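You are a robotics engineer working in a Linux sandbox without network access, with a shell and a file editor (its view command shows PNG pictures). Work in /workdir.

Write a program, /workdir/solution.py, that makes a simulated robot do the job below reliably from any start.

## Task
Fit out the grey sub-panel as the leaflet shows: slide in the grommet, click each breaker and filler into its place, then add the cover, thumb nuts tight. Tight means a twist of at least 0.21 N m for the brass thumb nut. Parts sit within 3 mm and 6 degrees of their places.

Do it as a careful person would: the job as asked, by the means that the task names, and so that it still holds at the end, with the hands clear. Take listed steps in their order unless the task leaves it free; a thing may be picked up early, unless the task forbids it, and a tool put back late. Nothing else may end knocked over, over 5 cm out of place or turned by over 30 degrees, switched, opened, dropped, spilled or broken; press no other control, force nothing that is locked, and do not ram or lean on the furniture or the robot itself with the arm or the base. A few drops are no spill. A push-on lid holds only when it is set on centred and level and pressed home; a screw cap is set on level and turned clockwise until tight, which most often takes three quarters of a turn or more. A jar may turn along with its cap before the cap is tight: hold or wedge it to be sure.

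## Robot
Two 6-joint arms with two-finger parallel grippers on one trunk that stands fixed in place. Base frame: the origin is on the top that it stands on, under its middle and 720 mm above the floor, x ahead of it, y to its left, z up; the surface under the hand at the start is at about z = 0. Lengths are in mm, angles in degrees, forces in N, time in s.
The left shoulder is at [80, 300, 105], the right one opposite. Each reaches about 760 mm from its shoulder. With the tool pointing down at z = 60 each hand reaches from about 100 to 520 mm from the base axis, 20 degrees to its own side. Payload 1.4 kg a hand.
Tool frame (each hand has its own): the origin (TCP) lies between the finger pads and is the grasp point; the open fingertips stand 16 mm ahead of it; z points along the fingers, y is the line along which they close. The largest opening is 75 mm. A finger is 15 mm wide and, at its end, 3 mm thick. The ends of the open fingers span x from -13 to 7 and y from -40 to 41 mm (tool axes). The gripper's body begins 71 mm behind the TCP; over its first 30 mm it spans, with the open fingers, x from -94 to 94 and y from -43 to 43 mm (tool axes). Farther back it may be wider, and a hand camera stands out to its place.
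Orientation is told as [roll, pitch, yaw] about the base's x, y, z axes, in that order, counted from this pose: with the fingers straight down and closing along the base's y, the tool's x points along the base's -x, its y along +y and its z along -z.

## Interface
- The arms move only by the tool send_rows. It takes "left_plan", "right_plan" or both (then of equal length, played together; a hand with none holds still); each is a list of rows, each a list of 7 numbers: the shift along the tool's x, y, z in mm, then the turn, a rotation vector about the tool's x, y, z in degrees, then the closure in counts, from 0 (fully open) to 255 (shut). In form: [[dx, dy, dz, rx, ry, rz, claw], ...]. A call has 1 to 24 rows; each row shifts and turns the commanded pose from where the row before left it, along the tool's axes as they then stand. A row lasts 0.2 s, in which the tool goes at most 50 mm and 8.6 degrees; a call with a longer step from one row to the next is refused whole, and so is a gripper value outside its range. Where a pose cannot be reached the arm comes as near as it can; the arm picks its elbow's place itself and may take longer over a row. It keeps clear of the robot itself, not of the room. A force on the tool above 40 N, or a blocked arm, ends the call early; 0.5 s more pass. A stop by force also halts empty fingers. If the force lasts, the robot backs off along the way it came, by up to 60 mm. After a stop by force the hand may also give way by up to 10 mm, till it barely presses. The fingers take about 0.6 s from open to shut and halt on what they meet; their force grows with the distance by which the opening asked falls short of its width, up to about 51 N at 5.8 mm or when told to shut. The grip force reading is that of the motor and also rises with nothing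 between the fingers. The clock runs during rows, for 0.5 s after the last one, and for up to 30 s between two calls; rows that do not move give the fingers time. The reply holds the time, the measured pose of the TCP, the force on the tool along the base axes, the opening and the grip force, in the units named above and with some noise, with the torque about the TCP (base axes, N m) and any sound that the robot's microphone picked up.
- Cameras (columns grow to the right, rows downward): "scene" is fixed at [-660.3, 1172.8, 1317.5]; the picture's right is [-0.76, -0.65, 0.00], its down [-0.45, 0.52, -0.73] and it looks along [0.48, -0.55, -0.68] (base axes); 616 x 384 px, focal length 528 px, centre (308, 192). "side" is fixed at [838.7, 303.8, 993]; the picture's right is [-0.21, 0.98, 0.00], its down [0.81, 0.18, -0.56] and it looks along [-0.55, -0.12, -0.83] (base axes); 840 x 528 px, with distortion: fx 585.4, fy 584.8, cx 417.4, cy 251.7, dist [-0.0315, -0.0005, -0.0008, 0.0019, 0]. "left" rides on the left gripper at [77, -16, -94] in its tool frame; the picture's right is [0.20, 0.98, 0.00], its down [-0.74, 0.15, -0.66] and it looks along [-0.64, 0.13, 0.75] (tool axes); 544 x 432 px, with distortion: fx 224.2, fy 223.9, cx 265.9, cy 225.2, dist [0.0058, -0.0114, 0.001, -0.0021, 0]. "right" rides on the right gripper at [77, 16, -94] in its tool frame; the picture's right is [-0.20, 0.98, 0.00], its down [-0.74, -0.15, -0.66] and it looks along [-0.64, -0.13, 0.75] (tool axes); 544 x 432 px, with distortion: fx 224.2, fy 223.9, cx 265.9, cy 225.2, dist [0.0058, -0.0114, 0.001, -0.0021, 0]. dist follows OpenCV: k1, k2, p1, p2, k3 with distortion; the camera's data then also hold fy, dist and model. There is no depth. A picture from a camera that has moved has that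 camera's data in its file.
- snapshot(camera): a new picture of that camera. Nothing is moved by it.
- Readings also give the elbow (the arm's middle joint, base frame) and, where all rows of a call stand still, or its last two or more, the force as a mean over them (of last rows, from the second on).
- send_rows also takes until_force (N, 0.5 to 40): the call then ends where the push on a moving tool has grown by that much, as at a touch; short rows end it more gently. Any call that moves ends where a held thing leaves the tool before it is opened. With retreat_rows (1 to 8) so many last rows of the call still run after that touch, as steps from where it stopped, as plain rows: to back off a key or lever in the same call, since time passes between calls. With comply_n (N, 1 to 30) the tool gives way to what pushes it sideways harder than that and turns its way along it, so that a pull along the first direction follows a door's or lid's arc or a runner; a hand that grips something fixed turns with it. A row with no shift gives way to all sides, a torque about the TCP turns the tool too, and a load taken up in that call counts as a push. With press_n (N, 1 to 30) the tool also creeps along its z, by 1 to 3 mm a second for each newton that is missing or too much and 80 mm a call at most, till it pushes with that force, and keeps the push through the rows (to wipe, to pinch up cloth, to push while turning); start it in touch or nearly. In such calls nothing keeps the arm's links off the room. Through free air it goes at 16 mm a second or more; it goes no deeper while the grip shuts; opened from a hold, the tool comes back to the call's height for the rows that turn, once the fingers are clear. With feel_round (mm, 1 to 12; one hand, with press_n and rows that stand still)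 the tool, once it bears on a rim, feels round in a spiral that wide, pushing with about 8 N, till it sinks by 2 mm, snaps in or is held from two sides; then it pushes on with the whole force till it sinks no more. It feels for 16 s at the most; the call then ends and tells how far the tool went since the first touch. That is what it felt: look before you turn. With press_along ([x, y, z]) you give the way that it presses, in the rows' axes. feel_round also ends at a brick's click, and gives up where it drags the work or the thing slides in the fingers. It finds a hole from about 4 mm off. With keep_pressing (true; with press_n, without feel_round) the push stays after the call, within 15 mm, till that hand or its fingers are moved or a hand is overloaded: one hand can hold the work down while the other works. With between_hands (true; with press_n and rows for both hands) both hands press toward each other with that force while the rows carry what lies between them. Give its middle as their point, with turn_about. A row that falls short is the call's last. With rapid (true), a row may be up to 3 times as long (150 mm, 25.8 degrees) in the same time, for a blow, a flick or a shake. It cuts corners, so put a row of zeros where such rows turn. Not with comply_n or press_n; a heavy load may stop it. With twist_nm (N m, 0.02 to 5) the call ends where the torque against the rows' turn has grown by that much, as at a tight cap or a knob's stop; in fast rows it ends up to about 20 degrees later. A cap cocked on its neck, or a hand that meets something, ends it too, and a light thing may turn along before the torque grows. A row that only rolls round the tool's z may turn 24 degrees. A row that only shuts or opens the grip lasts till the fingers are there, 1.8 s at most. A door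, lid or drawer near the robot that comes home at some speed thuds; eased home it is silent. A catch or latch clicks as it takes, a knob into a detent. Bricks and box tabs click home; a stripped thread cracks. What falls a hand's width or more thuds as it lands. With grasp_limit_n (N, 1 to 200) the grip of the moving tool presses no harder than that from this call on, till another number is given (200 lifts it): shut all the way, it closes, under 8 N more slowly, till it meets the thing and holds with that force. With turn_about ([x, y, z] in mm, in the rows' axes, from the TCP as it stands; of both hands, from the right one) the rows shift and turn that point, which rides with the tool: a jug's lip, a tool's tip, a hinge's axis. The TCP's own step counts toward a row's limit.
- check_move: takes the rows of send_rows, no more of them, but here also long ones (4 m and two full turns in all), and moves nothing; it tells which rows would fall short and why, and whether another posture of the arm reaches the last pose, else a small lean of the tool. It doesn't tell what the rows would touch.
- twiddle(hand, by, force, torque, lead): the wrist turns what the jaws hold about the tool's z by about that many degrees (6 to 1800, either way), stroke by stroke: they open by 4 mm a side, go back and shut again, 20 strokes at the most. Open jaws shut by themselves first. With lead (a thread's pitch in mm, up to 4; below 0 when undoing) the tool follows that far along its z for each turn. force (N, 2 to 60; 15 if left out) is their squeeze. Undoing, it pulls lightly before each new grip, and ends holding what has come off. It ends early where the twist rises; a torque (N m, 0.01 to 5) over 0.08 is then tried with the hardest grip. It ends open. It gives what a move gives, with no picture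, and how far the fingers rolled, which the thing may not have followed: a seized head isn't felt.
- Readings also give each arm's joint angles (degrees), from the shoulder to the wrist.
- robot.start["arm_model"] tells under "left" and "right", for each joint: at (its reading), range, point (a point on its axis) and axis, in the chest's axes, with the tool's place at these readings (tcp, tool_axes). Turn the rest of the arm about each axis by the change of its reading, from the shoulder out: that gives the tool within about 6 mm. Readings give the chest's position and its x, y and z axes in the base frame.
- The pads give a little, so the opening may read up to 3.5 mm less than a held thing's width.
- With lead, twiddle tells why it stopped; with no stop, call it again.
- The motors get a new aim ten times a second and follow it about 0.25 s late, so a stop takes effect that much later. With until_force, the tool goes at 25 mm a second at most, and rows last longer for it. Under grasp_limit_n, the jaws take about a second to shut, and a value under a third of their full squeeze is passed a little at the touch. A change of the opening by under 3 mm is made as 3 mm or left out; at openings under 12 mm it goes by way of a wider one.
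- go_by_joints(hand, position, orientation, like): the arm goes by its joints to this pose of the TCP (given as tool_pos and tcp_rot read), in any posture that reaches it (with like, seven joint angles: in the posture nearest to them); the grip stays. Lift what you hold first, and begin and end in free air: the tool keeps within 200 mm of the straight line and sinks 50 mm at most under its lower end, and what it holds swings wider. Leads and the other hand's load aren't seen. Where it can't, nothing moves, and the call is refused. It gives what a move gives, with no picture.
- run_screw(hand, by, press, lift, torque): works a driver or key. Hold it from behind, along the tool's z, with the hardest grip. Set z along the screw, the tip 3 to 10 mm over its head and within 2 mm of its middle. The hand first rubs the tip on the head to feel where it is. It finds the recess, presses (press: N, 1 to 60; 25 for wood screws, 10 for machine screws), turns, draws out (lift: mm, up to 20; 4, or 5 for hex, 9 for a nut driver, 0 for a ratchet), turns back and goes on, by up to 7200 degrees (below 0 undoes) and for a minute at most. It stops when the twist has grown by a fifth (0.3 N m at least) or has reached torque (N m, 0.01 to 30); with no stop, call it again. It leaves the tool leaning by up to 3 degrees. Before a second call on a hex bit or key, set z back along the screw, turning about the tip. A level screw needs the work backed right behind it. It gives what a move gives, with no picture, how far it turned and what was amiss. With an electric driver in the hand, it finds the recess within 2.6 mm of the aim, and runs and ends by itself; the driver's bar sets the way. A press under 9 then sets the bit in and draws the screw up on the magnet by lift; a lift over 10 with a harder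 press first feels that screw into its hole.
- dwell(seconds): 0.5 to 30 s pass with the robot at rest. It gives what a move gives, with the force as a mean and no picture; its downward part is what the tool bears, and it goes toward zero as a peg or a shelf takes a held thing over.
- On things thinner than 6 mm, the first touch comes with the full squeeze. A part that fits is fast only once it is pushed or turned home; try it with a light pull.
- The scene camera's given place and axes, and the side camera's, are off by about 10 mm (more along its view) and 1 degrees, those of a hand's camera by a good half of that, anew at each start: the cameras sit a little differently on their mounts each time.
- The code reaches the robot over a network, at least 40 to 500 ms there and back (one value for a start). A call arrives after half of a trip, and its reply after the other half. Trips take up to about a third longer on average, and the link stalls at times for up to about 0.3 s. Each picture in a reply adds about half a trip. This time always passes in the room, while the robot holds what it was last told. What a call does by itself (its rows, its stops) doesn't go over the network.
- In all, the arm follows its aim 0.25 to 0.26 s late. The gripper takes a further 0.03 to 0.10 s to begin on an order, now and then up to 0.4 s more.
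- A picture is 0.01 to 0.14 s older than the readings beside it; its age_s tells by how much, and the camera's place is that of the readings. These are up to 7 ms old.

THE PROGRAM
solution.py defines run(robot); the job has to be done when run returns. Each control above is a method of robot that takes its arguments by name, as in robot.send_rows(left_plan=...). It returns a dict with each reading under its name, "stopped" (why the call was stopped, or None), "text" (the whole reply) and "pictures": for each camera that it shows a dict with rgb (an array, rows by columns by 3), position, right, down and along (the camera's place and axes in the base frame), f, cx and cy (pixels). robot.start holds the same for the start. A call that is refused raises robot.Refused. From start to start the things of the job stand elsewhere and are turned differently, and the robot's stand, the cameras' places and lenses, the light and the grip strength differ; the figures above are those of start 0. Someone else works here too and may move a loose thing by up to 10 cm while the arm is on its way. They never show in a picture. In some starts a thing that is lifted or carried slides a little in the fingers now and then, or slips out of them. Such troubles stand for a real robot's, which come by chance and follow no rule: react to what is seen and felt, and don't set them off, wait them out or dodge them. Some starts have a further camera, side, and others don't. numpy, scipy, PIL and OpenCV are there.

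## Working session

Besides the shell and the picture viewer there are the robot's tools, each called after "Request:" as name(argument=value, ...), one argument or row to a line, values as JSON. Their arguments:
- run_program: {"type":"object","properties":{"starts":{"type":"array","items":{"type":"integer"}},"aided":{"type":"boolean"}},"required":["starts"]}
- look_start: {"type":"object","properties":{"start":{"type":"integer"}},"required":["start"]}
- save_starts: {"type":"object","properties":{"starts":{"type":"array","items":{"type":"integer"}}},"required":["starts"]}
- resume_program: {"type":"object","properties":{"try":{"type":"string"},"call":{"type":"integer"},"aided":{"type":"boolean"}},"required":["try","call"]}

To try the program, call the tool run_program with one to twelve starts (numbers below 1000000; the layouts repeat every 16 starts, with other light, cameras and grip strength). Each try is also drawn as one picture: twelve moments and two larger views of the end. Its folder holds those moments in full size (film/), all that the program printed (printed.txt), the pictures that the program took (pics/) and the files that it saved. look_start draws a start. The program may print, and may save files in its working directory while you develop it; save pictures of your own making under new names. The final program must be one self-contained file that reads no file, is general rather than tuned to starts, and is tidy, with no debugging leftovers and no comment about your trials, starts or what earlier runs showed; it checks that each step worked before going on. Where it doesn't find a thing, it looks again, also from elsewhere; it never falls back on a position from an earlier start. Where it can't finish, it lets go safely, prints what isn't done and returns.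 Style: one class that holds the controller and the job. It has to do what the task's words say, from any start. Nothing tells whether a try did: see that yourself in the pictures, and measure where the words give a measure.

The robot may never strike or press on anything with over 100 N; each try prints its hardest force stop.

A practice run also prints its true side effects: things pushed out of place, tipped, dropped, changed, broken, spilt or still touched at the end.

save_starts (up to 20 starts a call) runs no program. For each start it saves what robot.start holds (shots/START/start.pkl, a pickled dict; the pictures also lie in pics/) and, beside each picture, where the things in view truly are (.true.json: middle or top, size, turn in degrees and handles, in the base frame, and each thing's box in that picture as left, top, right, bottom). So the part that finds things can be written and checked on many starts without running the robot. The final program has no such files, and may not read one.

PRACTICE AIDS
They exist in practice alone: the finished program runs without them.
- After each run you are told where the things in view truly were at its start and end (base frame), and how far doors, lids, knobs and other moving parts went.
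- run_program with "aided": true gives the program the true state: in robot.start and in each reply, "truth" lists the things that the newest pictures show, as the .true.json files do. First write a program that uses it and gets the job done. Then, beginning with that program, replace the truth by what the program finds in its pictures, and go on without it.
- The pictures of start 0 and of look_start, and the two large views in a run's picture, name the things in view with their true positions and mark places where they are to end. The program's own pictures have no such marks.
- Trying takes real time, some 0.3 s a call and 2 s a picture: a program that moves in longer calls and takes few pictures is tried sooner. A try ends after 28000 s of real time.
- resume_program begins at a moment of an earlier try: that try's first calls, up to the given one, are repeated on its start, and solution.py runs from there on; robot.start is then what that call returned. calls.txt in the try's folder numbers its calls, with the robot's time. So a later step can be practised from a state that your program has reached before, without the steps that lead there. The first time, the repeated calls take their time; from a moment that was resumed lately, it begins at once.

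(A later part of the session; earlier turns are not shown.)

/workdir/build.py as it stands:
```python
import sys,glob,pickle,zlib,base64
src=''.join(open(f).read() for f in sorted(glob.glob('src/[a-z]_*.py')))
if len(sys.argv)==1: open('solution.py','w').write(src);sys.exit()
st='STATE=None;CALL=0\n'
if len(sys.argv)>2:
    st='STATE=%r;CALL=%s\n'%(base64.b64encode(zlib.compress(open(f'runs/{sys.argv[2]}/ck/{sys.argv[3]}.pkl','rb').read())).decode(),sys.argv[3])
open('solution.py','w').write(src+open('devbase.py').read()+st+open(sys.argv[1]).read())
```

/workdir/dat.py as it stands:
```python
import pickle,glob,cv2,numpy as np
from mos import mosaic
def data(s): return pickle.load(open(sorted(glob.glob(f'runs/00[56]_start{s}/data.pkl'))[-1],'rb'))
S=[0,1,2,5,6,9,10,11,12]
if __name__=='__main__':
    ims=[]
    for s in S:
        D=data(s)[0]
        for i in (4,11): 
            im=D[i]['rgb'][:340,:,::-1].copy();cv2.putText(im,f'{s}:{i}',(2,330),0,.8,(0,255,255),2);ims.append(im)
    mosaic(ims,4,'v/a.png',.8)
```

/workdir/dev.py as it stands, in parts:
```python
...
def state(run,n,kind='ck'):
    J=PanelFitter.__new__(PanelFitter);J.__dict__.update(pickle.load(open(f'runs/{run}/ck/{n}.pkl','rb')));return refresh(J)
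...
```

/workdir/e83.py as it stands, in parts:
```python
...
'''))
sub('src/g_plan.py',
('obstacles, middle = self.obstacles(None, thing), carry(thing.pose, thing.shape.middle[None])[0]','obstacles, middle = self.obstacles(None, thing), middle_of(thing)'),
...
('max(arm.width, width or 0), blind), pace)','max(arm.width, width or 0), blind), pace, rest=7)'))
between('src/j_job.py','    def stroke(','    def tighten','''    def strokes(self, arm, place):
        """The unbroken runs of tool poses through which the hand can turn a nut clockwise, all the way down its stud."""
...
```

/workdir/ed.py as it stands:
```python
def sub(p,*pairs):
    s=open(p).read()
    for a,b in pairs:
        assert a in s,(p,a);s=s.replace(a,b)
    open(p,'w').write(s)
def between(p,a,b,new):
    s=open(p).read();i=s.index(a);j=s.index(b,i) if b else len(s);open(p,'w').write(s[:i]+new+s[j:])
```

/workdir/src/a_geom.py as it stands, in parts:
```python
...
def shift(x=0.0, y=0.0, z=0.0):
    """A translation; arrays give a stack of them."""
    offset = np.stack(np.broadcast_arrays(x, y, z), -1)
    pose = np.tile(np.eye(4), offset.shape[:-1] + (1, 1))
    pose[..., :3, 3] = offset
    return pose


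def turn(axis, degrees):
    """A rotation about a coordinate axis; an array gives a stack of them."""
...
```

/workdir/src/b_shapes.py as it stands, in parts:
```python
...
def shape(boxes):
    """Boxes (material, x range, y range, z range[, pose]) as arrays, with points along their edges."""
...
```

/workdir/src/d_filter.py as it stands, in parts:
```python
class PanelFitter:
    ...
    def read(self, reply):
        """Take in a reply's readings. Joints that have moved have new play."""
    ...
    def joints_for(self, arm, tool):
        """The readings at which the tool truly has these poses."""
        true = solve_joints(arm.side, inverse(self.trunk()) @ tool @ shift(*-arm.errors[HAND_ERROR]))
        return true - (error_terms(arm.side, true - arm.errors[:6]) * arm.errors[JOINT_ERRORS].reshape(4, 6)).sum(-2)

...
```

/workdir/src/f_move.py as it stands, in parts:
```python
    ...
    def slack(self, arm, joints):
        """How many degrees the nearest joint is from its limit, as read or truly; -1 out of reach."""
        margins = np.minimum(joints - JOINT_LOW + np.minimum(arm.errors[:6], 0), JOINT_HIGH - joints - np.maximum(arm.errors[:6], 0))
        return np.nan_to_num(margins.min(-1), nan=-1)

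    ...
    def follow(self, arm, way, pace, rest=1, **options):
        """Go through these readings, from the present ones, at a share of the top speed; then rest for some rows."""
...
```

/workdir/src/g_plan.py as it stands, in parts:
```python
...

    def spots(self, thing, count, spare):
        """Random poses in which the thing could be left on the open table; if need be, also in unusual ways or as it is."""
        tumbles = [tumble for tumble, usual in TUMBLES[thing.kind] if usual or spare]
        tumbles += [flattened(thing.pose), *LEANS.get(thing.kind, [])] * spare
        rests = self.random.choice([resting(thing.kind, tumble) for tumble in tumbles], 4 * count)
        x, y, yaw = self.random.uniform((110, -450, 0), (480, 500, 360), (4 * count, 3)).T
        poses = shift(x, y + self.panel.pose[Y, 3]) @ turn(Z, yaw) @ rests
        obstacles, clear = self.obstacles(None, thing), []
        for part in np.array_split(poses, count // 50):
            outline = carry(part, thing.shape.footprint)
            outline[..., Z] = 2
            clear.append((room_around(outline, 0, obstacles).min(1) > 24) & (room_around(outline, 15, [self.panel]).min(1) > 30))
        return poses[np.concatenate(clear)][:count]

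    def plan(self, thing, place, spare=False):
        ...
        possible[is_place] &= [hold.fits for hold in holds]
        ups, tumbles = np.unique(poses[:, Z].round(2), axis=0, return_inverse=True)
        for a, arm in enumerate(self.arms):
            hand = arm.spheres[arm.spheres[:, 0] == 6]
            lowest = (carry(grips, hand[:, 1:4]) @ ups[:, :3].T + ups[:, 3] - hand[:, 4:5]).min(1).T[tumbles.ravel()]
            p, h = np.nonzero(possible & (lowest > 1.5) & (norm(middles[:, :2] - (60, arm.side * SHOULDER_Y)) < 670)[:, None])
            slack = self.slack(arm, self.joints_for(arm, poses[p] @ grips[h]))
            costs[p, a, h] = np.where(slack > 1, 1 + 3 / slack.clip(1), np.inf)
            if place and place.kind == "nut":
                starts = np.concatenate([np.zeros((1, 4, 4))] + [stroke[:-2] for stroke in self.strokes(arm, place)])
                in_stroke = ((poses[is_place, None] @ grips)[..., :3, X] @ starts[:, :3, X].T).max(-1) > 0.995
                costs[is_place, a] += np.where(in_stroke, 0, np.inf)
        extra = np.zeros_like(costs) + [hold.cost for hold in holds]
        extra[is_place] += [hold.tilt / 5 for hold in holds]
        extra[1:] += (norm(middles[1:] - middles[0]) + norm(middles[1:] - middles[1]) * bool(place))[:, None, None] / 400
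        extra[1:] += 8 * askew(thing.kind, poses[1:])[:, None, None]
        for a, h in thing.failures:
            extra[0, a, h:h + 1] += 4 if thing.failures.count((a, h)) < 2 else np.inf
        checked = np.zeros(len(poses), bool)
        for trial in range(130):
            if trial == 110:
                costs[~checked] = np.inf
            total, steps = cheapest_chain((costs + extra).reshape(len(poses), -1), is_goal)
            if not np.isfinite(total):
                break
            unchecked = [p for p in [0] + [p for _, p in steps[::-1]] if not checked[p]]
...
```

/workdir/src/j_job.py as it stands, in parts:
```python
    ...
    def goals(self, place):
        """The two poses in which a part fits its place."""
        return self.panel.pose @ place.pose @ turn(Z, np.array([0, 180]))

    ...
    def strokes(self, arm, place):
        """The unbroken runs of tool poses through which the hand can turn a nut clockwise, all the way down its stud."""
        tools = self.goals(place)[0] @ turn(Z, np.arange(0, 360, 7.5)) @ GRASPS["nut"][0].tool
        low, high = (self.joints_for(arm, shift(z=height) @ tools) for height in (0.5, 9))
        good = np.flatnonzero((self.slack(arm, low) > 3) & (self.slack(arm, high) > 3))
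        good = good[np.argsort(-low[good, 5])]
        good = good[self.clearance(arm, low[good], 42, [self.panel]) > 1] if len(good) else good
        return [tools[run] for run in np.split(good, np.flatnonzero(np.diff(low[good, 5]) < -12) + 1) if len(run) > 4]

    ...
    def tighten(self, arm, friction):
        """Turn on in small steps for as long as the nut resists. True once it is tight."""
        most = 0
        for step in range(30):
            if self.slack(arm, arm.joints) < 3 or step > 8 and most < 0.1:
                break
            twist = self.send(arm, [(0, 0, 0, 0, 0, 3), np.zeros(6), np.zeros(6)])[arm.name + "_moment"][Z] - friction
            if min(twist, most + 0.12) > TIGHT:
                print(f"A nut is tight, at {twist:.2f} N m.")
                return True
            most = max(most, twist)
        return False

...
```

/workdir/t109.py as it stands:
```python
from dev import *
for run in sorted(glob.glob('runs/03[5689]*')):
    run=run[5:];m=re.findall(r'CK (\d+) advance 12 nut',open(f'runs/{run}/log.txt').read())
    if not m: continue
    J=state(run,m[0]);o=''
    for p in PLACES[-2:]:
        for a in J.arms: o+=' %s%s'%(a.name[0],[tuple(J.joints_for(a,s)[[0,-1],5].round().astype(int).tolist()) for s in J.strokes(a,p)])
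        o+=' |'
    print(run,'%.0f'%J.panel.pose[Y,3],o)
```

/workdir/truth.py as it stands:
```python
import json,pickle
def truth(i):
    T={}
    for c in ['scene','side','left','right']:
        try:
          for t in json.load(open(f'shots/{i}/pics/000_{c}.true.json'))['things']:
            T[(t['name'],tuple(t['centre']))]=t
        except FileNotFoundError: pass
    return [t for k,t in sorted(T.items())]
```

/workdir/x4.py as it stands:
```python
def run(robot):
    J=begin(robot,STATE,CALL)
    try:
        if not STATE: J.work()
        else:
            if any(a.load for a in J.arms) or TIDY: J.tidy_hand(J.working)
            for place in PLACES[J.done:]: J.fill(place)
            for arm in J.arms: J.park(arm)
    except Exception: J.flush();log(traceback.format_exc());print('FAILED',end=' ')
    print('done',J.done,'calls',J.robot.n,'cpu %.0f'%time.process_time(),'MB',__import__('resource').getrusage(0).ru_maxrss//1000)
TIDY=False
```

```bash
cd /workdir; export OMP_NUM_THREADS=1 OPENBLAS_NUM_THREADS=1; grep -n "THREAD_TURN =\|THREAD_PITCH =\|THREAD_PITCH,\|TIGHT =" src/*.py; cat > t110.py <<'E'
from dev import *
for run in ('039_start207','038_start191','039_start199','038_start184'):
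    m=re.findall(r'CK (\d+) advance 12 nut',open(f'runs/{run}/log.txt').read())
    J=state(run,m[0]);p=PLACES[-1];print(run,J.goals(p)[0][:3,3].round())
    for a in J.arms:
        tools = J.goals(p)[0] @ turn(Z, np.arange(0, 360, 15)) @ GRASPS["nut"][0].tool
        q=J.joints_for(a,shift(z=9)@tools);o=np.argsort(-q[:,5]);q=q[o];q=q[np.abs(q[:,5])<115]
        print(a.name,a.errors[:6].round(1),J.slack(a,q).round(1),q[len(q)//2].round())
E
python3 t110.py; grep -n "SCREWED\|TAKE nut\|ERR" runs/038_start191/log.txt | cut -c1-150
```

```text
src/b_shapes.py:125:THREAD_PITCH = 1.0
src/b_shapes.py:126:THREAD_TURN = 2160.0
src/b_shapes.py:127:TIGHT = 0.36
039_start207 [325.  30.  58.]
right [-0.9  1.1 -1.8 -4.  -1.7  4.3] [ 6.4  4.7  2.8  0.7 -1.5 -3.4 -5.  -5.8 -5.7 -4.7 -3.1 -1.   1.1  3.2  5.1  2.5] [ 51.  48. -45.   1.   2. -11.]
left [-2.9  0.   0.1 -9.4  2.4  0.4] [ 1.7  5.4  4.3  3.1  1.8  0.7 -0.2 -0.8 -1.  -0.7 -0.   0.9  2.1  3.3  4.5  5.6] [-43.  35. -22.  -4.  -3.  -2.]
038_start191 [326.  31.  58.]
right [-0.7  1.4 -2.1 -3.9 -1.6  4.5] [ 6.3  4.5  2.5  0.3 -1.9 -4.  -5.7 -6.6 -6.5 -5.5 -3.7 -1.6  0.7  2.8  4.8  2.5] [ 51.  49. -46.   2.   2. -12.]
left [-2.8 -0.  -0.3 -9.1  2.3  0.1] [ 1.8  5.5  4.3  3.1  1.9  0.7 -0.2 -0.8 -0.9 -0.7  0.   1.   2.2  3.4  4.6  5.7] [-43.  35. -22.  -4.  -2.  -2.]
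039_start199 [293.  30.  58.]
right [-1.4  1.   0.   1.9 -1.   0.5] [11.3 10.4  8.8  7.1  5.4  4.   2.9  2.5  2.7  3.5  4.8  6.4  8.2  9.8 11.4  3.5] [ 54.  42. -36.  -9.   2. -10.]
left [-1.9  0.5  0.  -2.1  0.1 -0.9] [13.1 13.1 12.2 11.2 10.3  9.5  8.9  8.7  8.8  9.3 10.  10.9 11.8 12.8 13.7  2.4] [-48.  29. -14. -13.  -1. -11.]
038_start184 [307.  33.  58.]
right [-0.2  0.9 -0.9 -2.3 -0.8  4.6] [ 8.1  6.8  5.   3.   1.1 -0.7 -2.  -2.7 -2.6 -1.7 -0.2  1.6  3.6  5.5  7.3  2.1] [ 52.  46. -41.  -2.   2. -12.]
left [ 0.1  0.6 -0.2 -3.6 -1.9  2.2] [-1.  11.8 10.9  9.8  8.7  7.7  6.9  6.3  6.1  6.2  6.7  7.5  8.4  9.5 10.6 11.5 -0.4] [-47.  32. -17. -11.   1.  -1.]
128:ERR the green is not where it was 
587:ERR the fingers do not get to the white 
612:ERR the fingers do not get to the white 
634:ERR the white is not where it was 
728:ERR the fingers do not get to the white 
946:ERR the fingers do not get to the white 
982:ERR the fingers do not get to the white 
1015:ERR the fingers do not get to the white 
1488:TAKE nut224 left tilt 0 w 28 at [106. 511.   0.   0.   0. 170.] -> [332. 237.  58.   0.   0.  -2.] last True cost 10
1609:SCREWED None
1617:TAKE nut121 left tilt 0 w 28 at [ 326.  665.    0.    0.    0. -140.] -> [326.  31.  58.   0.   0. 178.] last True cost 15
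1946:SCREWED None
```

```bash
cd /workdir; export OMP_NUM_THREADS=1 OPENBLAS_NUM_THREADS=1; python3 - <<'E'
from ed import *
sub('src/j_job.py',('(self.slack(arm, low) > 3) & (self.slack(arm, high) > 3)','(self.slack(arm, low) > 2) & (self.slack(arm, high) > 2)'),('if self.slack(arm, arm.joints) < 3 or step','if self.slack(arm, arm.joints) < 2 or step'))
sub('src/g_plan.py',('stroke[:-2]','stroke[:-1]'))
E
python3 t109.py | tail -9; python3 - <<'E'
from dev import *
J=state('039_start207',sorted(int(f.split('/')[-1][:-4]) for f in glob.glob('runs/039_start207/ck/*'))[3]);J.send=lambda arm,rows,**o:print(rows);J.follow(J.arms[0],[],1)
E
nproc; (for i in 0 1 2; do timeout 500 python3 t97.py $((100+2*i)) $((102+2*i)) > mc$i.txt 2>&1 & done; wait; cat mc0.txt mc1.txt mc2.txt | cut -c1-250); grep "^CK" runs/039_start207/log.txt | grep nut
```

```text
038_start189 142  r[] l[(105, -107)] | r[(110, 17), (-17, -111)] l[(106, -105)] |
038_start191 134  r[] l[(107, -108)] | r[(102, 72), (-81, -111)] l[(104, 60), (-56, -108)] |
039_start194 345  r[] l[(110, -105)] | r[] l[(110, -111)] |
039_start197 -258  r[(112, -103)] l[] | r[(112, -109)] l[] |
039_start198 45  r[] l[(107, -108)] | r[(106, -104)] l[(103, 59), (-66, -110)] |
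039_start199 133  r[] l[(109, -104)] | r[(110, -111)] l[(109, -111)] |
039_start201 -266  r[(105, -109)] l[] | r[(107, -104)] l[] |
039_start204 -165  r[(110, -108)] l[(105, 67), (-72, -109)] | r[(106, -105)] l[] |
039_start207 133  r[] l[(107, -108)] | r[(102, 72), (-74, -111)] l[(104, 60), (-56, -108)] |
[[0. 0. 0. 0. 0. 0.]]
1
100 039_start198 py 45 done 14 takes 27 36s short stroke 52
101 036_start172 py -165 done 14 takes 35 37s short stroke 38
102 038_start182 py 45 done 14 takes 30 43s short stroke 45
103 038_start185 py -266 done 14 takes 29 32s 
104 038_start191 py 135 done 14 takes 33 67s short stroke 52
105 036_start166 py 45 done 14 takes 31 29s short stroke 45
CK 134 advance 1 green missing ['nut'] t310 cpu 34
CK 1263 advance 12 nut missing [] t2694 cpu 319
CK 1362 advance 13 nut missing [] t2970 cpu 321
CK 1408 advance 13 nut missing ['nut'] t3068 cpu 322
CK 1462 advance 13 nut missing ['nut'] t3200 cpu 342
CK 1518 advance 13 nut missing ['nut'] t3335 cpu 359
CK 1571 advance 13 nut missing ['nut'] t3469 cpu 381
CK 1626 advance 13 nut missing ['nut'] t3615 cpu 404
CK 1688 advance 13 nut missing ['nut'] t3771 cpu 425
CK 1751 advance 13 nut missing ['nut'] t3931 cpu 450
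CK 1807 advance 13 nut missing ['nut'] t4076 cpu 474
```

```bash
cd /workdir; export OMP_NUM_THREADS=1 OPENBLAS_NUM_THREADS=1; python3 - <<'E'
from ed import *
between('src/g_plan.py','            if place and place.kind == "nut":','        extra = np.zeros_like','')
sub('src/g_plan.py',('''        for a, h in thing.failures:
''','''        if place and place.kind == "nut":
            extra[is_place] += np.stack([self.screwing_costs(arm, place, poses[is_place, None] @ grips) for arm in self.arms], 1)
        for a, h in thing.failures:
'''),('''    def spots(self''','''    def screwing_costs(self, arm, place, tools):
        """The cost of running down a nut that is set on at each of these tool poses: the shorter the stroke, the more."""
        costs = np.full(tools.shape[:-2], np.inf)
        for stroke in self.strokes(arm, place):
            costs[(tools[..., :3, X] @ stroke[:-1, :3, X].T).max(-1) > 0.995] = 150 / len(stroke)
        return costs

    def spots(self'''))
E
sed -n 50,85p src/g_plan.py; timeout 500 python3 t97.py 100 106 | cut -c1-250; python3 build.py x4.py
```

```text
    def plan(self, thing, place, spare=False):
        """The first move of the cheapest chain that brings the thing to its place, or with none out of the way."""
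        holds = GRASPS[thing.kind] + (spare_grasps(thing, self.random) if spare else [])
        poses = np.concatenate([[thing.pose, *self.goals(place)] if place else [thing.pose], self.spots(thing, 700, spare)])
        middles, numbers = carry(poses, thing.shape.middle[None])[:, 0], np.arange(len(poses))
        is_goal = np.isin(numbers, (1, 2)) if place else norm(middles - middles[0]) > 150
        is_place = is_goal & bool(place)
        grips = np.array([hold.tool for hold in holds])
        costs = np.full((len(poses), len(self.arms), len(holds)), np.inf)
        possible = (poses[:, None, Z, :3] * grips[:, :3, Z]).sum(-1) < -0.65
        possible[is_place] &= [hold.fits for hold in holds]
        ups, tumbles = np.unique(poses[:, Z].round(2), axis=0, return_inverse=True)
        for a, arm in enumerate(self.arms):
            hand = arm.spheres[arm.spheres[:, 0] == 6]
            lowest = (carry(grips, hand[:, 1:4]) @ ups[:, :3].T + ups[:, 3] - hand[:, 4:5]).min(1).T[tumbles.ravel()]
            p, h = np.nonzero(possible & (lowest > 1.5) & (norm(middles[:, :2] - (60, arm.side * SHOULDER_Y)) < 670)[:, None])
            slack = self.slack(arm, self.joints_for(arm, poses[p] @ grips[h]))
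            costs[p, a, h] = np.where(slack > 1, 1 + 3 / slack.clip(1), np.inf)
        extra = np.zeros_like(costs) + [hold.cost for hold in holds]
        extra[is_place] += [hold.tilt / 5 for hold in holds]
        extra[1:] += (norm(middles[1:] - middles[0]) + norm(middles[1:] - middles[1]) * bool(place))[:, None, None] / 400
        extra[1:] += 8 * askew(thing.kind, poses[1:])[:, None, None]
        if place and place.kind == "nut":
            extra[is_place] += np.stack([self.screwing_costs(arm, place, poses[is_place, None] @ grips) for arm in self.arms], 1)
        for a, h in thing.failures:
            extra[0, a, h:h + 1] += 4 if thing.failures.count((a, h)) < 2 else np.inf
        checked = np.zeros(len(poses), bool)
        for trial in range(130):
            if trial == 110:
                costs[~checked] = np.inf
            total, steps = cheapest_chain((costs + extra).reshape(len(poses), -1), is_goal)
            if not np.isfinite(total):
                break
            unchecked = [p for p in [0] + [p for _, p in steps[::-1]] if not checked[p]]
            if not unchecked:
100 039_start198 py 45 done 14 takes 28 26s 
101 036_start172 py -165 done 14 takes 36 26s 
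102 038_start182 py 45 done 14 takes 31 29s 
103 038_start185 py -266 done 14 takes 29 22s 
104 038_start191 py 135 done 14 takes 33 39s short stroke 52
105 036_start166 py 45 done 14 takes 32 27s 
```

Request:
run_program(
  starts=[191,207,223,239,198,220,194,209,211,208],
  aided=true,
)

```text
start 191: the program ran to its end; ended at 2264 s after 1308 calls; force stops 0; side effects: none; picture: runs/042_start191/film.png
truly, at the start (base frame, mm): black cable grommet middle [110.0, 515.0, 17.0], turned 114.0 degrees; grey panel cover middle [457.0, 546.0, 13.0], turned -1.0 degrees; green double breaker middle [307.0, -175.0, 25.0], turned -179.0 degrees; yellow single breaker middle [409.0, -108.0, 12.0], turned 18.0 degrees; blue single breaker middle [189.0, -374.0, 12.0], turned -177.0 degrees; yellow single breaker middle [227.0, -278.0, 12.0], turned 33.0 degrees; white blank filler middle [46.0, -112.0, 12.0], turned 148.0 degrees; blue single breaker middle [334.0, -282.0, 12.0], turned -147.0 degrees; white blank filler middle [75.0, 103.0, 12.0], turned -130.0 degrees; yellow single breaker middle [450.0, 25.0, 12.0], turned -111.0 degrees; blue single breaker middle [506.0, -141.0, 12.0], turned 139.0 degrees; red double breaker middle [303.0, -74.0, 25.0], turned -143.0 degrees; brass thumb nut middle [53.0, 508.0, 9.0], turned -83.0 degrees; brass thumb nut middle [267.0, 667.0, 9.0], turned -94.0 degrees; leaflet middle [622.0, 150.0, 133.0], turned -90.0 degrees
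truly, at the end (base frame, mm): black cable grommet middle [189.0, 140.0, 39.0], turned -90.0 degrees; grey panel cover middle [294.0, 140.0, 69.0], turned -90.0 degrees; green double breaker middle [340.0, 191.0, 45.0], turned -90.0 degrees; yellow single breaker middle [340.0, 153.0, 45.0], turned 90.0 degrees; blue single breaker middle [250.0, 128.0, 45.0], turned -90.0 degrees; yellow single breaker middle [340.0, 102.0, 45.0], turned 90.0 degrees; white blank filler middle [250.0, 178.0, 42.0], turned -90.0 degrees; blue single breaker middle [250.0, 204.0, 45.0], turned -90.0 degrees; white blank filler middle [340.0, 76.0, 42.0], turned -90.0 degrees; yellow single breaker middle [250.0, 153.0, 45.0], turned -90.0 degrees; blue single breaker middle [340.0, 128.0, 45.0], turned -91.0 degrees; red double breaker middle [250.0, 89.0, 45.0], turned -90.0 degrees; brass thumb nut middle [295.0, 243.0, 68.0], turned -31.0 degrees; brass thumb nut middle [295.0, 37.0, 68.0], turned 88.0 degrees; handle dome middle [245.0, -805.0, 16.0], turned -90.0 degrees
167 the yellow is not where it was; Trouble: the yellow is not where it was.
A nut is tight, at 0.43 N m.
A nut is tight, at 0.40 N m.
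done 14 calls 1308 cpu 100 MB 294

start 207: the program ran to its end; ended at 2861 s after 1346 calls; force stops 0; side effects: none; picture: runs/042_start207/film.png
truly, at the start (base frame, mm): black cable grommet middle [110.0, 515.0, 17.0], turned 114.0 degrees; grey panel cover middle [457.0, 546.0, 13.0], turned -1.0 degrees; green double breaker middle [307.0, -175.0, 25.0], turned -179.0 degrees; yellow single breaker middle [409.0, -108.0, 12.0], turned 18.0 degrees; blue single breaker middle [189.0, -374.0, 12.0], turned -177.0 degrees; yellow single breaker middle [227.0, -278.0, 12.0], turned 33.0 degrees; white blank filler middle [46.0, -112.0, 12.0], turned 148.0 degrees; blue single breaker middle [334.0, -282.0, 12.0], turned -147.0 degrees; white blank filler middle [75.0, 103.0, 12.0], turned -130.0 degrees; yellow single breaker middle [450.0, 25.0, 12.0], turned -111.0 degrees; blue single breaker middle [506.0, -141.0, 12.0], turned 139.0 degrees; red double breaker middle [303.0, -74.0, 25.0], turned -143.0 degrees; brass thumb nut middle [53.0, 508.0, 9.0], turned -83.0 degrees; brass thumb nut middle [267.0, 667.0, 9.0], turned -94.0 degrees; leaflet middle [622.0, 150.0, 133.0], turned -90.0 degrees
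truly, at the end (base frame, mm): black cable grommet middle [188.0, 141.0, 39.0], turned -90.0 degrees; grey panel cover middle [295.0, 140.0, 69.0], turned -90.0 degrees; green double breaker middle [340.0, 191.0, 45.0], turned -90.0 degrees; yellow single breaker middle [340.0, 153.0, 45.0], turned -90.0 degrees; blue single breaker middle [250.0, 128.0, 45.0], turned -90.0 degrees; yellow single breaker middle [250.0, 153.0, 45.0], turned -90.0 degrees; white blank filler middle [250.0, 179.0, 41.0], turned -90.0 degrees; blue single breaker middle [250.0, 204.0, 45.0], turned 90.0 degrees; white blank filler middle [340.0, 76.0, 42.0], turned -90.0 degrees; yellow single breaker middle [339.0, 103.0, 45.0], turned -91.0 degrees; blue single breaker middle [340.0, 127.0, 45.0], turned -90.0 degrees; red double breaker middle [250.0, 89.0, 45.0], turned 90.0 degrees; brass thumb nut middle [295.0, 37.0, 68.0], turned -153.0 degrees; brass thumb nut middle [295.0, 243.0, 68.0], turned 43.0 degrees; handle dome middle [245.0, -805.0, 16.0], turned -90.0 degrees
508 the fingers do not get to the blue; Trouble: the fingers do not get to the blue.
524 the fingers do not get to the blue; Trouble: the fingers do not get to the blue.
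551 the fingers do not get to the blue; Trouble: the fingers do not get to the blue.
573 the blue is not where it was; Trouble: the blue is not where it was.
695 the yellow has slipped out of the fingers; Trouble: the yellow has slipped out of the fingers.
934 the nut has slipped out of the fingers; Trouble: the nut has slipped out of the fingers.
943 the nut is not where it was; Trouble: the nut is not where it was.
A nut is tight, at 0.40 N m.
A nut is tight, at 0.37 N m.
done 14 calls 1346 cpu 106 MB 590

start 223: the program ran to its end; ended at 187 s after 72 calls; force stops 0; side effects: none; picture: runs/042_start223/film.png
truly, at the start (base frame, mm): black cable grommet middle [110.0, 515.0, 17.0], turned 114.0 degrees; grey panel cover middle [457.0, 546.0, 13.0], turned -1.0 degrees; green double breaker middle [307.0, -175.0, 25.0], turned -179.0 degrees; yellow single breaker middle [409.0, -108.0, 12.0], turned 18.0 degrees; blue single breaker middle [189.0, -374.0, 12.0], turned -177.0 degrees; yellow single breaker middle [227.0, -278.0, 12.0], turned 33.0 degrees; white blank filler middle [46.0, -112.0, 12.0], turned 148.0 degrees; blue single breaker middle [334.0, -282.0, 12.0], turned -147.0 degrees; white blank filler middle [75.0, 103.0, 12.0], turned -130.0 degrees; yellow single breaker middle [450.0, 25.0, 12.0], turned -111.0 degrees; blue single breaker middle [506.0, -141.0, 12.0], turned 139.0 degrees; red double breaker middle [303.0, -74.0, 25.0], turned -143.0 degrees; brass thumb nut middle [53.0, 508.0, 9.0], turned -83.0 degrees; brass thumb nut middle [267.0, 667.0, 9.0], turned -94.0 degrees; leaflet middle [622.0, 150.0, 133.0], turned -90.0 degrees
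truly, at the end (base frame, mm): black cable grommet middle [110.0, 515.0, 17.0], turned 114.0 degrees; grey panel cover middle [457.0, 546.0, 13.0], turned -1.0 degrees; green double breaker middle [307.0, -175.0, 25.0], turned -179.0 degrees; yellow single breaker middle [409.0, -108.0, 12.0], turned 18.0 degrees; blue single breaker middle [189.0, -374.0, 12.0], turned -177.0 degrees; yellow single breaker middle [227.0, -278.0, 12.0], turned 33.0 degrees; white blank filler middle [46.0, -112.0, 12.0], turned 148.0 degrees; blue single breaker middle [334.0, -282.0, 12.0], turned -147.0 degrees; white blank filler middle [75.0, 103.0, 12.0], turned -130.0 degrees; yellow single breaker middle [450.0, 25.0, 12.0], turned -111.0 degrees; blue single breaker middle [506.0, -141.0, 12.0], turned 139.0 degrees; red double breaker middle [303.0, -74.0, 25.0], turned -143.0 degrees; brass thumb nut middle [53.0, 508.0, 9.0], turned -83.0 degrees; brass thumb nut middle [267.0, 667.0, 9.0], turned -94.0 degrees; handle dome middle [245.0, -805.0, 16.0], turned -90.0 degrees
FAILED done 0 calls 72 cpu 27 MB 277

start 239: the program ran to its end; ended at 2381 s after 1223 calls; force stops 3, the hardest at 42 N; side effects: none; picture: runs/042_start239/film.png
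truly, at the start (base frame, mm): black cable grommet middle [110.0, 515.0, 17.0], turned 114.0 degrees; grey panel cover middle [457.0, 546.0, 13.0], turned -1.0 degrees; green double breaker middle [307.0, -175.0, 25.0], turned -179.0 degrees; yellow single breaker middle [409.0, -108.0, 12.0], turned 18.0 degrees; blue single breaker middle [189.0, -374.0, 12.0], turned -177.0 degrees; yellow single breaker middle [227.0, -278.0, 12.0], turned 33.0 degrees; white blank filler middle [46.0, -112.0, 12.0], turned 148.0 degrees; blue single breaker middle [334.0, -282.0, 12.0], turned -147.0 degrees; white blank filler middle [75.0, 103.0, 12.0], turned -130.0 degrees; yellow single breaker middle [450.0, 25.0, 12.0], turned -111.0 degrees; blue single breaker middle [506.0, -141.0, 12.0], turned 139.0 degrees; red double breaker middle [303.0, -74.0, 25.0], turned -143.0 degrees; brass thumb nut middle [53.0, 508.0, 9.0], turned -83.0 degrees; brass thumb nut middle [267.0, 667.0, 9.0], turned -94.0 degrees; leaflet middle [622.0, 150.0, 133.0], turned -90.0 degrees
truly, at the end (base frame, mm): black cable grommet middle [188.0, 140.0, 39.0], turned -90.0 degrees; grey panel cover middle [295.0, 141.0, 69.0], turned -90.0 degrees; green double breaker middle [340.0, 192.0, 45.0], turned -90.0 degrees; yellow single breaker middle [340.0, 154.0, 45.0], turned -90.0 degrees; blue single breaker middle [250.0, 128.0, 45.0], turned -90.0 degrees; yellow single breaker middle [250.0, 153.0, 45.0], turned 90.0 degrees; white blank filler middle [250.0, 179.0, 41.0], turned -90.0 degrees; blue single breaker middle [250.0, 204.0, 45.0], turned -90.0 degrees; white blank filler middle [340.0, 77.0, 42.0], turned -90.0 degrees; yellow single breaker middle [341.0, 102.0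, 46.0], turned -90.0 degrees; blue single breaker middle [339.0, 127.0, 46.0], turned -90.0 degrees; red double breaker middle [250.0, 89.0, 45.0], turned -90.0 degrees; brass thumb nut middle [295.0, 243.0, 68.0], turned 57.0 degrees; brass thumb nut middle [295.0, 37.0, 68.0], turned 144.0 degrees; handle dome middle [245.0, -805.0, 16.0], turned -90.0 degrees
87 the grommet is not where it was; Trouble: the grommet is not where it was.
A nut is tight, at 0.39 N m.
A nut is tight, at 0.41 N m.
done 14 calls 1223 cpu 88 MB 296

start 198: the program ran to its end; ended at 2204 s after 1236 calls; force stops 0; side effects: none; picture: runs/042_start198/film.png
truly, at the start (base frame, mm): black cable grommet middle [246.0, 546.0, 17.0], turned -123.0 degrees; grey panel cover middle [394.0, 383.0, 13.0], turned 4.0 degrees; green double breaker middle [436.0, -53.0, 25.0], turned 104.0 degrees; yellow single breaker middle [346.0, -282.0, 12.0], turned 11.0 degrees; blue single breaker middle [81.0, -152.0, 12.0], turned 2.0 degrees; yellow single breaker middle [372.0, -172.0, 12.0], turned 56.0 degrees; white blank filler middle [244.0, -212.0, 12.0], turned -126.0 degrees; blue single breaker middle [430.0, -388.0, 12.0], turned 167.0 degrees; white blank filler middle [230.0, -406.0, 12.0], turned -79.0 degrees; yellow single breaker middle [460.0, 42.0, 12.0], turned -173.0 degrees; blue single breaker middle [110.0, -8.0, 12.0], turned 47.0 degrees; red double breaker middle [496.0, -227.0, 25.0], turned -50.0 degrees; brass thumb nut middle [440.0, 548.0, 9.0], turned 73.0 degrees; brass thumb nut middle [456.0, 201.0, 9.0], turned -32.0 degrees; leaflet middle [619.0, 40.0, 133.0], turned -90.0 degrees
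truly, at the end (base frame, mm): black cable grommet middle [188.0, 40.0, 39.0], turned 90.0 degrees; grey panel cover middle [294.0, 41.0, 69.0], turned -90.0 degrees; green double breaker middle [340.0, 91.0, 46.0], turned 90.0 degrees; yellow single breaker middle [340.0, 2.0, 46.0], turned -90.0 degrees; blue single breaker middle [250.0, 28.0, 45.0], turned 90.0 degrees; yellow single breaker middle [340.0, 52.0, 45.0], turned -90.0 degrees; white blank filler middle [340.0, -23.0, 42.0], turned -90.0 degrees; blue single breaker middle [340.0, 27.0, 45.0], turned -91.0 degrees; white blank filler middle [250.0, 79.0, 41.0], turned -90.0 degrees; yellow single breaker middle [250.0, 54.0, 45.0], turned 90.0 degrees; blue single breaker middle [250.0, 104.0, 45.0], turned 90.0 degrees; red double breaker middle [250.0, -11.0, 45.0], turned -90.0 degrees; brass thumb nut middle [295.0, -63.0, 68.0], turned 71.0 degrees; brass thumb nut middle [295.0, 143.0, 68.0], turned 79.0 degrees
156 the green is not where it was; Trouble: the green is not where it was.
A nut is tight, at 0.45 N m.
A nut is tight, at 0.36 N m.
done 14 calls 1236 cpu 107 MB 453

start 220: the program ran to its end; ended at 2227 s after 1115 calls; force stops 1, the hardest at 40 N; side effects: none; picture: runs/042_start220/film.png
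truly, at the start (base frame, mm): black cable grommet middle [305.0, 291.0, 17.0], turned -27.0 degrees; grey panel cover middle [314.0, 120.0, 13.0], turned 6.0 degrees; green double breaker middle [508.0, -537.0, 25.0], turned -59.0 degrees; yellow single breaker middle [171.0, -493.0, 12.0], turned -23.0 degrees; blue single breaker middle [298.0, -481.0, 12.0], turned 175.0 degrees; yellow single breaker middle [128.0, -117.0, 12.0], turned 128.0 degrees; white blank filler middle [254.0, -376.0, 12.0], turned -81.0 degrees; blue single breaker middle [139.0, -623.0, 12.0], turned -24.0 degrees; white blank filler middle [296.0, -569.0, 12.0], turned -178.0 degrees; yellow single breaker middle [149.0, -210.0, 12.0], turned 81.0 degrees; blue single breaker middle [461.0, -303.0, 12.0], turned 20.0 degrees; red double breaker middle [421.0, -437.0, 25.0], turned -144.0 degrees; brass thumb nut middle [294.0, 376.0, 9.0], turned -40.0 degrees; brass thumb nut middle [487.0, 341.0, 9.0], turned -35.0 degrees; leaflet middle [619.0, -160.0, 133.0], turned -90.0 degrees
truly, at the end (base frame, mm): black cable grommet middle [189.0, -161.0, 39.0], turned -90.0 degrees; grey panel cover middle [296.0, -160.0, 69.0], turned 90.0 degrees; green double breaker middle [341.0, -109.0, 45.0], turned 90.0 degrees; yellow single breaker middle [340.0, -147.0, 45.0], turned 90.0 degrees; blue single breaker middle [340.0, -173.0, 45.0], turned -90.0 degrees; yellow single breaker middle [340.0, -198.0, 45.0], turned -90.0 degrees; white blank filler middle [340.0, -223.0, 41.0], turned 90.0 degrees; blue single breaker middle [250.0, -173.0, 45.0], turned 90.0 degrees; white blank filler middle [250.0, -121.0, 41.0], turned -90.0 degrees; yellow single breaker middle [250.0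, -147.0, 45.0], turned 90.0 degrees; blue single breaker middle [250.0, -96.0, 45.0], turned -90.0 degrees; red double breaker middle [249.0, -211.0, 46.0], turned 90.0 degrees; brass thumb nut middle [295.0, -57.0, 68.0], turned -110.0 degrees; brass thumb nut middle [295.0, -263.0, 68.0], turned 32.0 degrees
A nut is tight, at 0.38 N m.
A nut is tight, at 0.41 N m.
done 14 calls 1115 cpu 82 MB 495

start 194: the program ran to its end; ended at 2425 s after 1069 calls; force stops 0; side effects: none; picture: runs/042_start194/film.png
truly, at the start (base frame, mm): black cable grommet middle [421.0, 754.0, 17.0], turned -121.0 degrees; grey panel cover middle [134.0, 620.0, 13.0], turned 146.0 degrees; green double breaker middle [229.0, 152.0, 25.0], turned 119.0 degrees; yellow single breaker middle [431.0, 102.0, 12.0], turned -65.0 degrees; blue single breaker middle [374.0, 201.0, 31.0], turned 91.0 degrees; yellow single breaker middle [76.0, -84.0, 12.0], turned -23.0 degrees; white blank filler middle [216.0, 56.0, 12.0], turned -43.0 degrees; blue single breaker middle [341.0, 83.0, 12.0], turned 80.0 degrees; white blank filler middle [212.0, -45.0, 12.0], turned -93.0 degrees; yellow single breaker middle [297.0, -57.0, 12.0], turned -154.0 degrees; blue single breaker middle [419.0, -21.0, 12.0], turned 111.0 degrees; red double breaker middle [-3.0, 150.0, 25.0], turned 131.0 degrees; brass thumb nut middle [333.0, 799.0, 9.0], turned -54.0 degrees; brass thumb nut middle [259.0, 855.0, 9.0], turned 177.0 degrees; leaflet middle [604.0, 241.0, 133.0], turned -89.0 degrees; handle dome middle [330.0, -605.0, 16.0], turned -90.0 degrees
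truly, at the end (base frame, mm): black cable grommet middle [188.0, 341.0, 39.0], turned -90.0 degrees; grey panel cover middle [294.0, 340.0, 69.0], turned 90.0 degrees; green double breaker middle [340.0, 391.0, 45.0], turned 90.0 degrees; yellow single breaker middle [340.0, 302.0, 45.0], turned -90.0 degrees; blue single breaker middle [340.0, 328.0, 45.0], turned 90.0 degrees; yellow single breaker middle [250.0, 353.0, 45.0], turned 90.0 degrees; white blank filler middle [340.0, 277.0, 41.0], turned -90.0 degrees; blue single breaker middle [250.0, 403.0, 45.0], turned 90.0 degrees; white blank filler middle [250.0, 378.0, 41.0], turned 90.0 degrees; yellow single breaker middle [340.0, 353.0, 45.0], turned -90.0 degrees; blue single breaker middle [250.0, 328.0, 45.0], turned 90.0 degrees; red double breaker middle [250.0, 289.0, 45.0], turned -90.0 degrees; brass thumb nut middle [295.0, 443.0, 68.0], turned 90.0 degrees; brass thumb nut middle [295.0, 237.0, 68.0], turned 59.0 degrees; handle dome middle [245.0, -605.0, 16.0], turned -90.0 degrees; handle dome middle [330.0, -605.0, 16.0], turned -90.0 degrees
171 the green has slipped out of the fingers; Trouble: the green has slipped out of the fingers.
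200 the green is not where it was; Trouble: the green is not where it was.
650 the yellow has slipped out of the fingers; Trouble: the yellow has slipped out of the fingers.
759 the fingers do not get to the red; Trouble: the fingers do not get to the red.
A nut is tight, at 0.41 N m.
A nut is tight, at 0.37 N m.
done 14 calls 1069 cpu 159 MB 425

start 209: the program ran to its end; ended at 1788 s after 1007 calls; force stops 0; side effects: none; picture: runs/042_start209/film.png
truly, at the start (base frame, mm): black cable grommet middle [187.0, -5.0, 17.0], turned 16.0 degrees; grey panel cover middle [364.0, 133.0, 13.0], turned 0.0 degrees; green double breaker middle [109.0, -474.0, 25.0], turned -87.0 degrees; yellow single breaker middle [180.0, -615.0, 12.0], turned -44.0 degrees; blue single breaker middle [530.0, -519.0, 12.0], turned -75.0 degrees; yellow single breaker middle [463.0, -88.0, 12.0], turned -42.0 degrees; white blank filler middle [389.0, -442.0, 12.0], turned 29.0 degrees; blue single breaker middle [288.0, -458.0, 12.0], turned 59.0 degrees; white blank filler middle [457.0, -632.0, 12.0], turned -178.0 degrees; yellow single breaker middle [186.0, -356.0, 12.0], turned 137.0 degrees; blue single breaker middle [386.0, -352.0, 12.0], turned -81.0 degrees; red double breaker middle [480.0, -357.0, 25.0], turned 85.0 degrees; brass thumb nut middle [369.0, -17.0, 9.0], turned 24.0 degrees; brass thumb nut middle [189.0, 302.0, 9.0], turned -76.0 degrees
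truly, at the end (base frame, mm): black cable grommet middle [188.0, -160.0, 39.0], turned 90.0 degrees; grey panel cover middle [296.0, -160.0, 69.0], turned 90.0 degrees; green double breaker middle [341.0, -109.0, 46.0], turned -90.0 degrees; yellow single breaker middle [340.0, -198.0, 45.0], turned 90.0 degrees; blue single breaker middle [250.0, -173.0, 45.0], turned -90.0 degrees; yellow single breaker middle [250.0, -147.0, 45.0], turned 90.0 degrees; white blank filler middle [340.0, -223.0, 42.0], turned 90.0 degrees; blue single breaker middle [340.0, -173.0, 45.0], turned -90.0 degrees; white blank filler middle [250.0, -121.0, 42.0], turned -90.0 degrees; yellow single breaker middle [340.0, -147.0, 45.0], turned -90.0 degrees; blue single breaker middle [250.0, -96.0, 45.0], turned -90.0 degrees; red double breaker middle [250.0, -211.0, 45.0], turned 90.0 degrees; brass thumb nut middle [295.0, -57.0, 68.0], turned -151.0 degrees; brass thumb nut middle [295.0, -263.0, 68.0], turned 86.0 degrees
A nut is tight, at 0.43 N m.
A nut is tight, at 0.38 N m.
done 14 calls 1007 cpu 69 MB 263

start 211: the program ran to its end; ended at 2305 s after 1156 calls; force stops 0; side effects: none; picture: runs/042_start211/film.png
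truly, at the start (base frame, mm): black cable grommet middle [71.0, 500.0, 17.0], turned -76.0 degrees; grey panel cover middle [351.0, 455.0, 13.0], turned -11.0 degrees; green double breaker middle [247.0, -83.0, 25.0], turned 15.0 degrees; yellow single breaker middle [289.0, -191.0, 12.0], turned 12.0 degrees; blue single breaker middle [187.0, -307.0, 12.0], turned -158.0 degrees; yellow single breaker middle [451.0, -290.0, 12.0], turned 143.0 degrees; white blank filler middle [465.0, 98.0, 12.0], turned -106.0 degrees; blue single breaker middle [298.0, -313.0, 12.0], turned -170.0 degrees; white blank filler middle [385.0, -149.0, 12.0], turned 147.0 degrees; yellow single breaker middle [436.0, 12.0, 12.0], turned -88.0 degrees; blue single breaker middle [135.0, -168.0, 12.0], turned 21.0 degrees; red double breaker middle [124.0, -59.0, 25.0], turned 56.0 degrees; brass thumb nut middle [331.0, 655.0, 9.0], turned 93.0 degrees; brass thumb nut middle [153.0, 611.0, 9.0], turned -64.0 degrees; leaflet middle [619.0, 126.0, 133.0], turned -91.0 degrees
truly, at the end (base frame, mm): black cable grommet middle [189.0, 140.0, 39.0], turned 89.0 degrees; grey panel cover middle [295.0, 140.0, 69.0], turned -90.0 degrees; green double breaker middle [339.0, 191.0, 45.0], turned -89.0 degrees; yellow single breaker middle [339.0, 153.0, 45.0], turned 90.0 degrees; blue single breaker middle [250.0, 128.0, 45.0], turned -90.0 degrees; yellow single breaker middle [250.0, 153.0, 45.0], turned -90.0 degrees; white blank filler middle [340.0, 77.0, 42.0], turned -90.0 degrees; blue single breaker middle [250.0, 204.0, 45.0], turned -90.0 degrees; white blank filler middle [250.0, 178.0, 41.0], turned -90.0 degrees; yellow single breaker middle [340.0, 102.0, 45.0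], turned 90.0 degrees; blue single breaker middle [339.0, 128.0, 45.0], turned -90.0 degrees; red double breaker middle [250.0, 89.0, 46.0], turned -89.0 degrees; brass thumb nut middle [295.0, 37.0, 68.0], turned 168.0 degrees; brass thumb nut middle [295.0, 243.0, 68.0], turned 166.0 degrees; handle dome middle [245.0, -805.0, 16.0], turned -90.0 degrees
331 the yellow has slipped out of the fingers; Trouble: the yellow has slipped out of the fingers.
367 the yellow has slipped out of the fingers; Trouble: the yellow has slipped out of the fingers.
523 the blue has slipped out of the fingers; Trouble: the blue has slipped out of the fingers.
538 the blue is not where it was; Trouble: the blue is not where it was.
544 the blue is not where it was; Trouble: the blue is not where it was.
552 the blue is not where it was; Trouble: the blue is not where it was.
607 the blue lies badly in the fingers; Trouble: the blue lies badly in the fingers.
612 tidy: the blue has slipped out of the fingers; Trouble: the blue has slipped out of the fingers.
A nut is tight, at 0.41 N m.
A nut is tight, at 0.38 N m.
done 14 calls 1156 cpu 98 MB 472

start 208: the program ran to its end; ended at 2049 s after 1036 calls; force stops 0; side effects: none; picture: runs/042_start208/film.png
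truly, at the start (base frame, mm): black cable grommet middle [161.0, 609.0, 17.0], turned 90.0 degrees; grey panel cover middle [289.0, 421.0, 13.0], turned 7.0 degrees; green double breaker middle [449.0, 169.0, 25.0], turned -121.0 degrees; yellow single breaker middle [396.0, -35.0, 12.0], turned 110.0 degrees; blue single breaker middle [514.0, -158.0, 12.0], turned 167.0 degrees; yellow single breaker middle [127.0, -11.0, 12.0], turned 150.0 degrees; white blank filler middle [133.0, -126.0, 12.0], turned 40.0 degrees; blue single breaker middle [400.0, -186.0, 12.0], turned 41.0 degrees; white blank filler middle [286.0, -271.0, 12.0], turned -174.0 degrees; yellow single breaker middle [276.0, -114.0, 12.0], turned 156.0 degrees; blue single breaker middle [115.0, 126.0, 12.0], turned 104.0 degrees; red double breaker middle [234.0, -368.0, 25.0], turned 114.0 degrees; brass thumb nut middle [536.0, 489.0, 9.0], turned -58.0 degrees; brass thumb nut middle [509.0, 405.0, 9.0], turned -110.0 degrees; leaflet middle [609.0, 141.0, 133.0], turned -91.0 degrees
truly, at the end (base frame, mm): black cable grommet middle [188.0, 140.0, 39.0], turned -90.0 degrees; grey panel cover middle [294.0, 141.0, 69.0], turned -90.0 degrees; green double breaker middle [340.0, 191.0, 45.0], turned 90.0 degrees; yellow single breaker middle [250.0, 154.0, 45.0], turned -90.0 degrees; blue single breaker middle [339.0, 128.0, 45.0], turned -90.0 degrees; yellow single breaker middle [340.0, 102.0, 45.0], turned -90.0 degrees; white blank filler middle [340.0, 77.0, 41.0], turned 90.0 degrees; blue single breaker middle [250.0, 129.0, 45.0], turned -90.0 degrees; white blank filler middle [250.0, 179.0, 42.0], turned -90.0 degrees; yellow single breaker middle [340.0, 153.0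, 45.0], turned -90.0 degrees; blue single breaker middle [250.0, 204.0, 45.0], turned -90.0 degrees; red double breaker middle [250.0, 89.0, 45.0], turned -90.0 degrees; brass thumb nut middle [295.0, 37.0, 68.0], turned 53.0 degrees; brass thumb nut middle [295.0, 243.0, 68.0], turned 70.0 degrees; handle dome middle [245.0, -805.0, 16.0], turned -90.0 degrees
293 the yellow is not where it was; Trouble: the yellow is not where it was.
A nut is tight, at 0.39 N m.
A nut is tight, at 0.43 N m.
done 14 calls 1036 cpu 84 MB 306
```

```bash
cd /workdir; grep -v "^     miss" runs/042_start223/log.txt | cut -c1-170 | grep -v "#[0-9]* [rl] " | tail -60; ls runs/042_start223/ov | sort -n | tr '\n' ' '
```

```text
  #1 look r 
  #2 look l 
  #4 look r 
  #6 look r 
  #9 look r 
  #12 look r pan7:0.71/6.5 whi8:0.97/1.9 whi9:0.74/1.3 whi12:0.40/7.8! whi13:0.37/18.5! whi14:0.17/9.2! whi15:0.35/16.5!
  #14 look r pan7:0.71/0.8 blu18:0.50/9.9!
  #17 look r pan7:0.61/2.1 lea22:1.00/6.7
  #19 look r pan7:0.67/0.8 lea32:0.99/7.8 lea33:0.97/12.5 yel34:0.84/6.8 lea35:0.97/30.5 lea36:0.97/21.7
  #21 look r pan7:0.72/1.6 yel34:0.71/0.4 red38:0.94/1.2 lea41:0.97/4.1
  #26 look l 
  #29 look l 
  #31 look l pan7:0.71/2.6 yel34:0.88/0.2 lea41:0.99/3.5 yel42:0.89/1.4
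  #34 look l pan7:0.65/2.0 whi8:0.85/0.1 lea41:1.00/4.4
  #36 look l pan7:0.73/3.0 red38:0.76/0.7 yel34:0.81/1.1 lea41:1.00/2.2 yel42:0.85/1.5
  #39 look l pan7:0.63/2.1 lea41:0.98/3.6 yel34:0.93/0.7
  #41 look l pan7:0.59/3.0 lea41:1.00/4.2
  #43 look l red38:0.93/3.0 whi9:0.78/2.0 yel42:0.93/0.8 gre43:0.82/5.0 yel45:0.28/15.4!
  #45 look l red38:0.73/7.3 gre43:0.78/1.6 blu46:0.85/2.1 blu47:0.86/6.6 yel48:0.87/0.9
  #47 look l yel48:0.93/2.7 blu47:0.91/1.6
  #49 look l pan7:0.66/2.1 yel34:0.91/0.8
  #51 look l cov49:0.94/5.4 nut50:0.48/0.8 gro51:0.72/2.1 nut52:0.82/0.8
  #53 look l nut50:0.69/4.5 gro51:0.76/2.6 nut52:0.81/2.2 cov49:0.78/3.4
  #55 look l nut50:0.56/1.0
  #57 look l cov49:0.87/3.0
  #59 look l pan7:0.71/3.8 whi8:0.74/0.9 red38:0.90/0.4
  #61 look l whi9:0.79/2.8 whi8:0.72/1.6
  #63 look l pan7:0.50/4.0! yel42:0.77/7.3 lea41:0.95/6.8 blu53:0.86/2.7
  #65 look l gre43:0.35/4.2! blu46:0.84/9.9! red38:0.40/4.0! yel48:0.62/9.6! blu53:0.89/6.9 red54:0.62/1.1 gre55:0.70/0.8 blu56:0.84/1.2 yel57:0.71/1.2
  #67 look l gre55:0.63/5.7 yel42:1.00/2.0 blu56:0.77/4.1 yel57:0.91/3.1
  #69 look l cov49:0.95/3.0
Traceback (most recent call last):
  File "solution.py", line 2270, in run
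    if not STATE: J.work()
                  ~~~~~~^^
  File "solution.py", line 2144, in work
    self.seek(INVENTORY, None, 40)
    ~~~~~~~~~^^^^^^^^^^^^^^^^^^^^^
  File "solution.py", line 1749, in seek
    arm, posture, view = self.look_from_best(lambda arm, postures: self.in_sight(arm, postures, spots, SIGHT, 0.55) @ weights)
                         ~~~~~~~~~~~~~~~~~~~^^^^^^^^^^^^^^^^^^^^^^^^^^^^^^^^^^^^^^^^^^^^^^^^^^^^^^^^^^^^^^^^^^^^^^^^^^^^^^^^^^
  File "solution.py", line 1733, in look_from_best
    self.engage(arm)
    ~~~~~~~~~~~^^^^^
  File "solution.py", line 1476, in engage
    self.park(other)
    ~~~~~~~~~^^^^^^^
  File "solution.py", line 1470, in park
    self.travel(arm, posture, OPEN_WIDTH, blind=True)
    ~~~~~~~~~~~^^^^^^^^^^^^^^^^^^^^^^^^^^^^^^^^^^^^^^
  File "solution.py", line 1427, in travel
    raise RuntimeError(f"the {arm.name} arm is held up")
RuntimeError: the left arm is held up

1.jpg 2.jpg 4.jpg 6.jpg 9.jpg 12.jpg 14.jpg 17.jpg 19.jpg 21.jpg 26.jpg 29.jpg 31.jpg 34.jpg 36.jpg 39.jpg 41.jpg 43.jpg 45.jpg 47.jpg 49.jpg 51.jpg 53.jpg 55.jpg 57.jpg 59.jpg 61.jpg 63.jpg 65.jpg 67.jpg 69.jpg 
```

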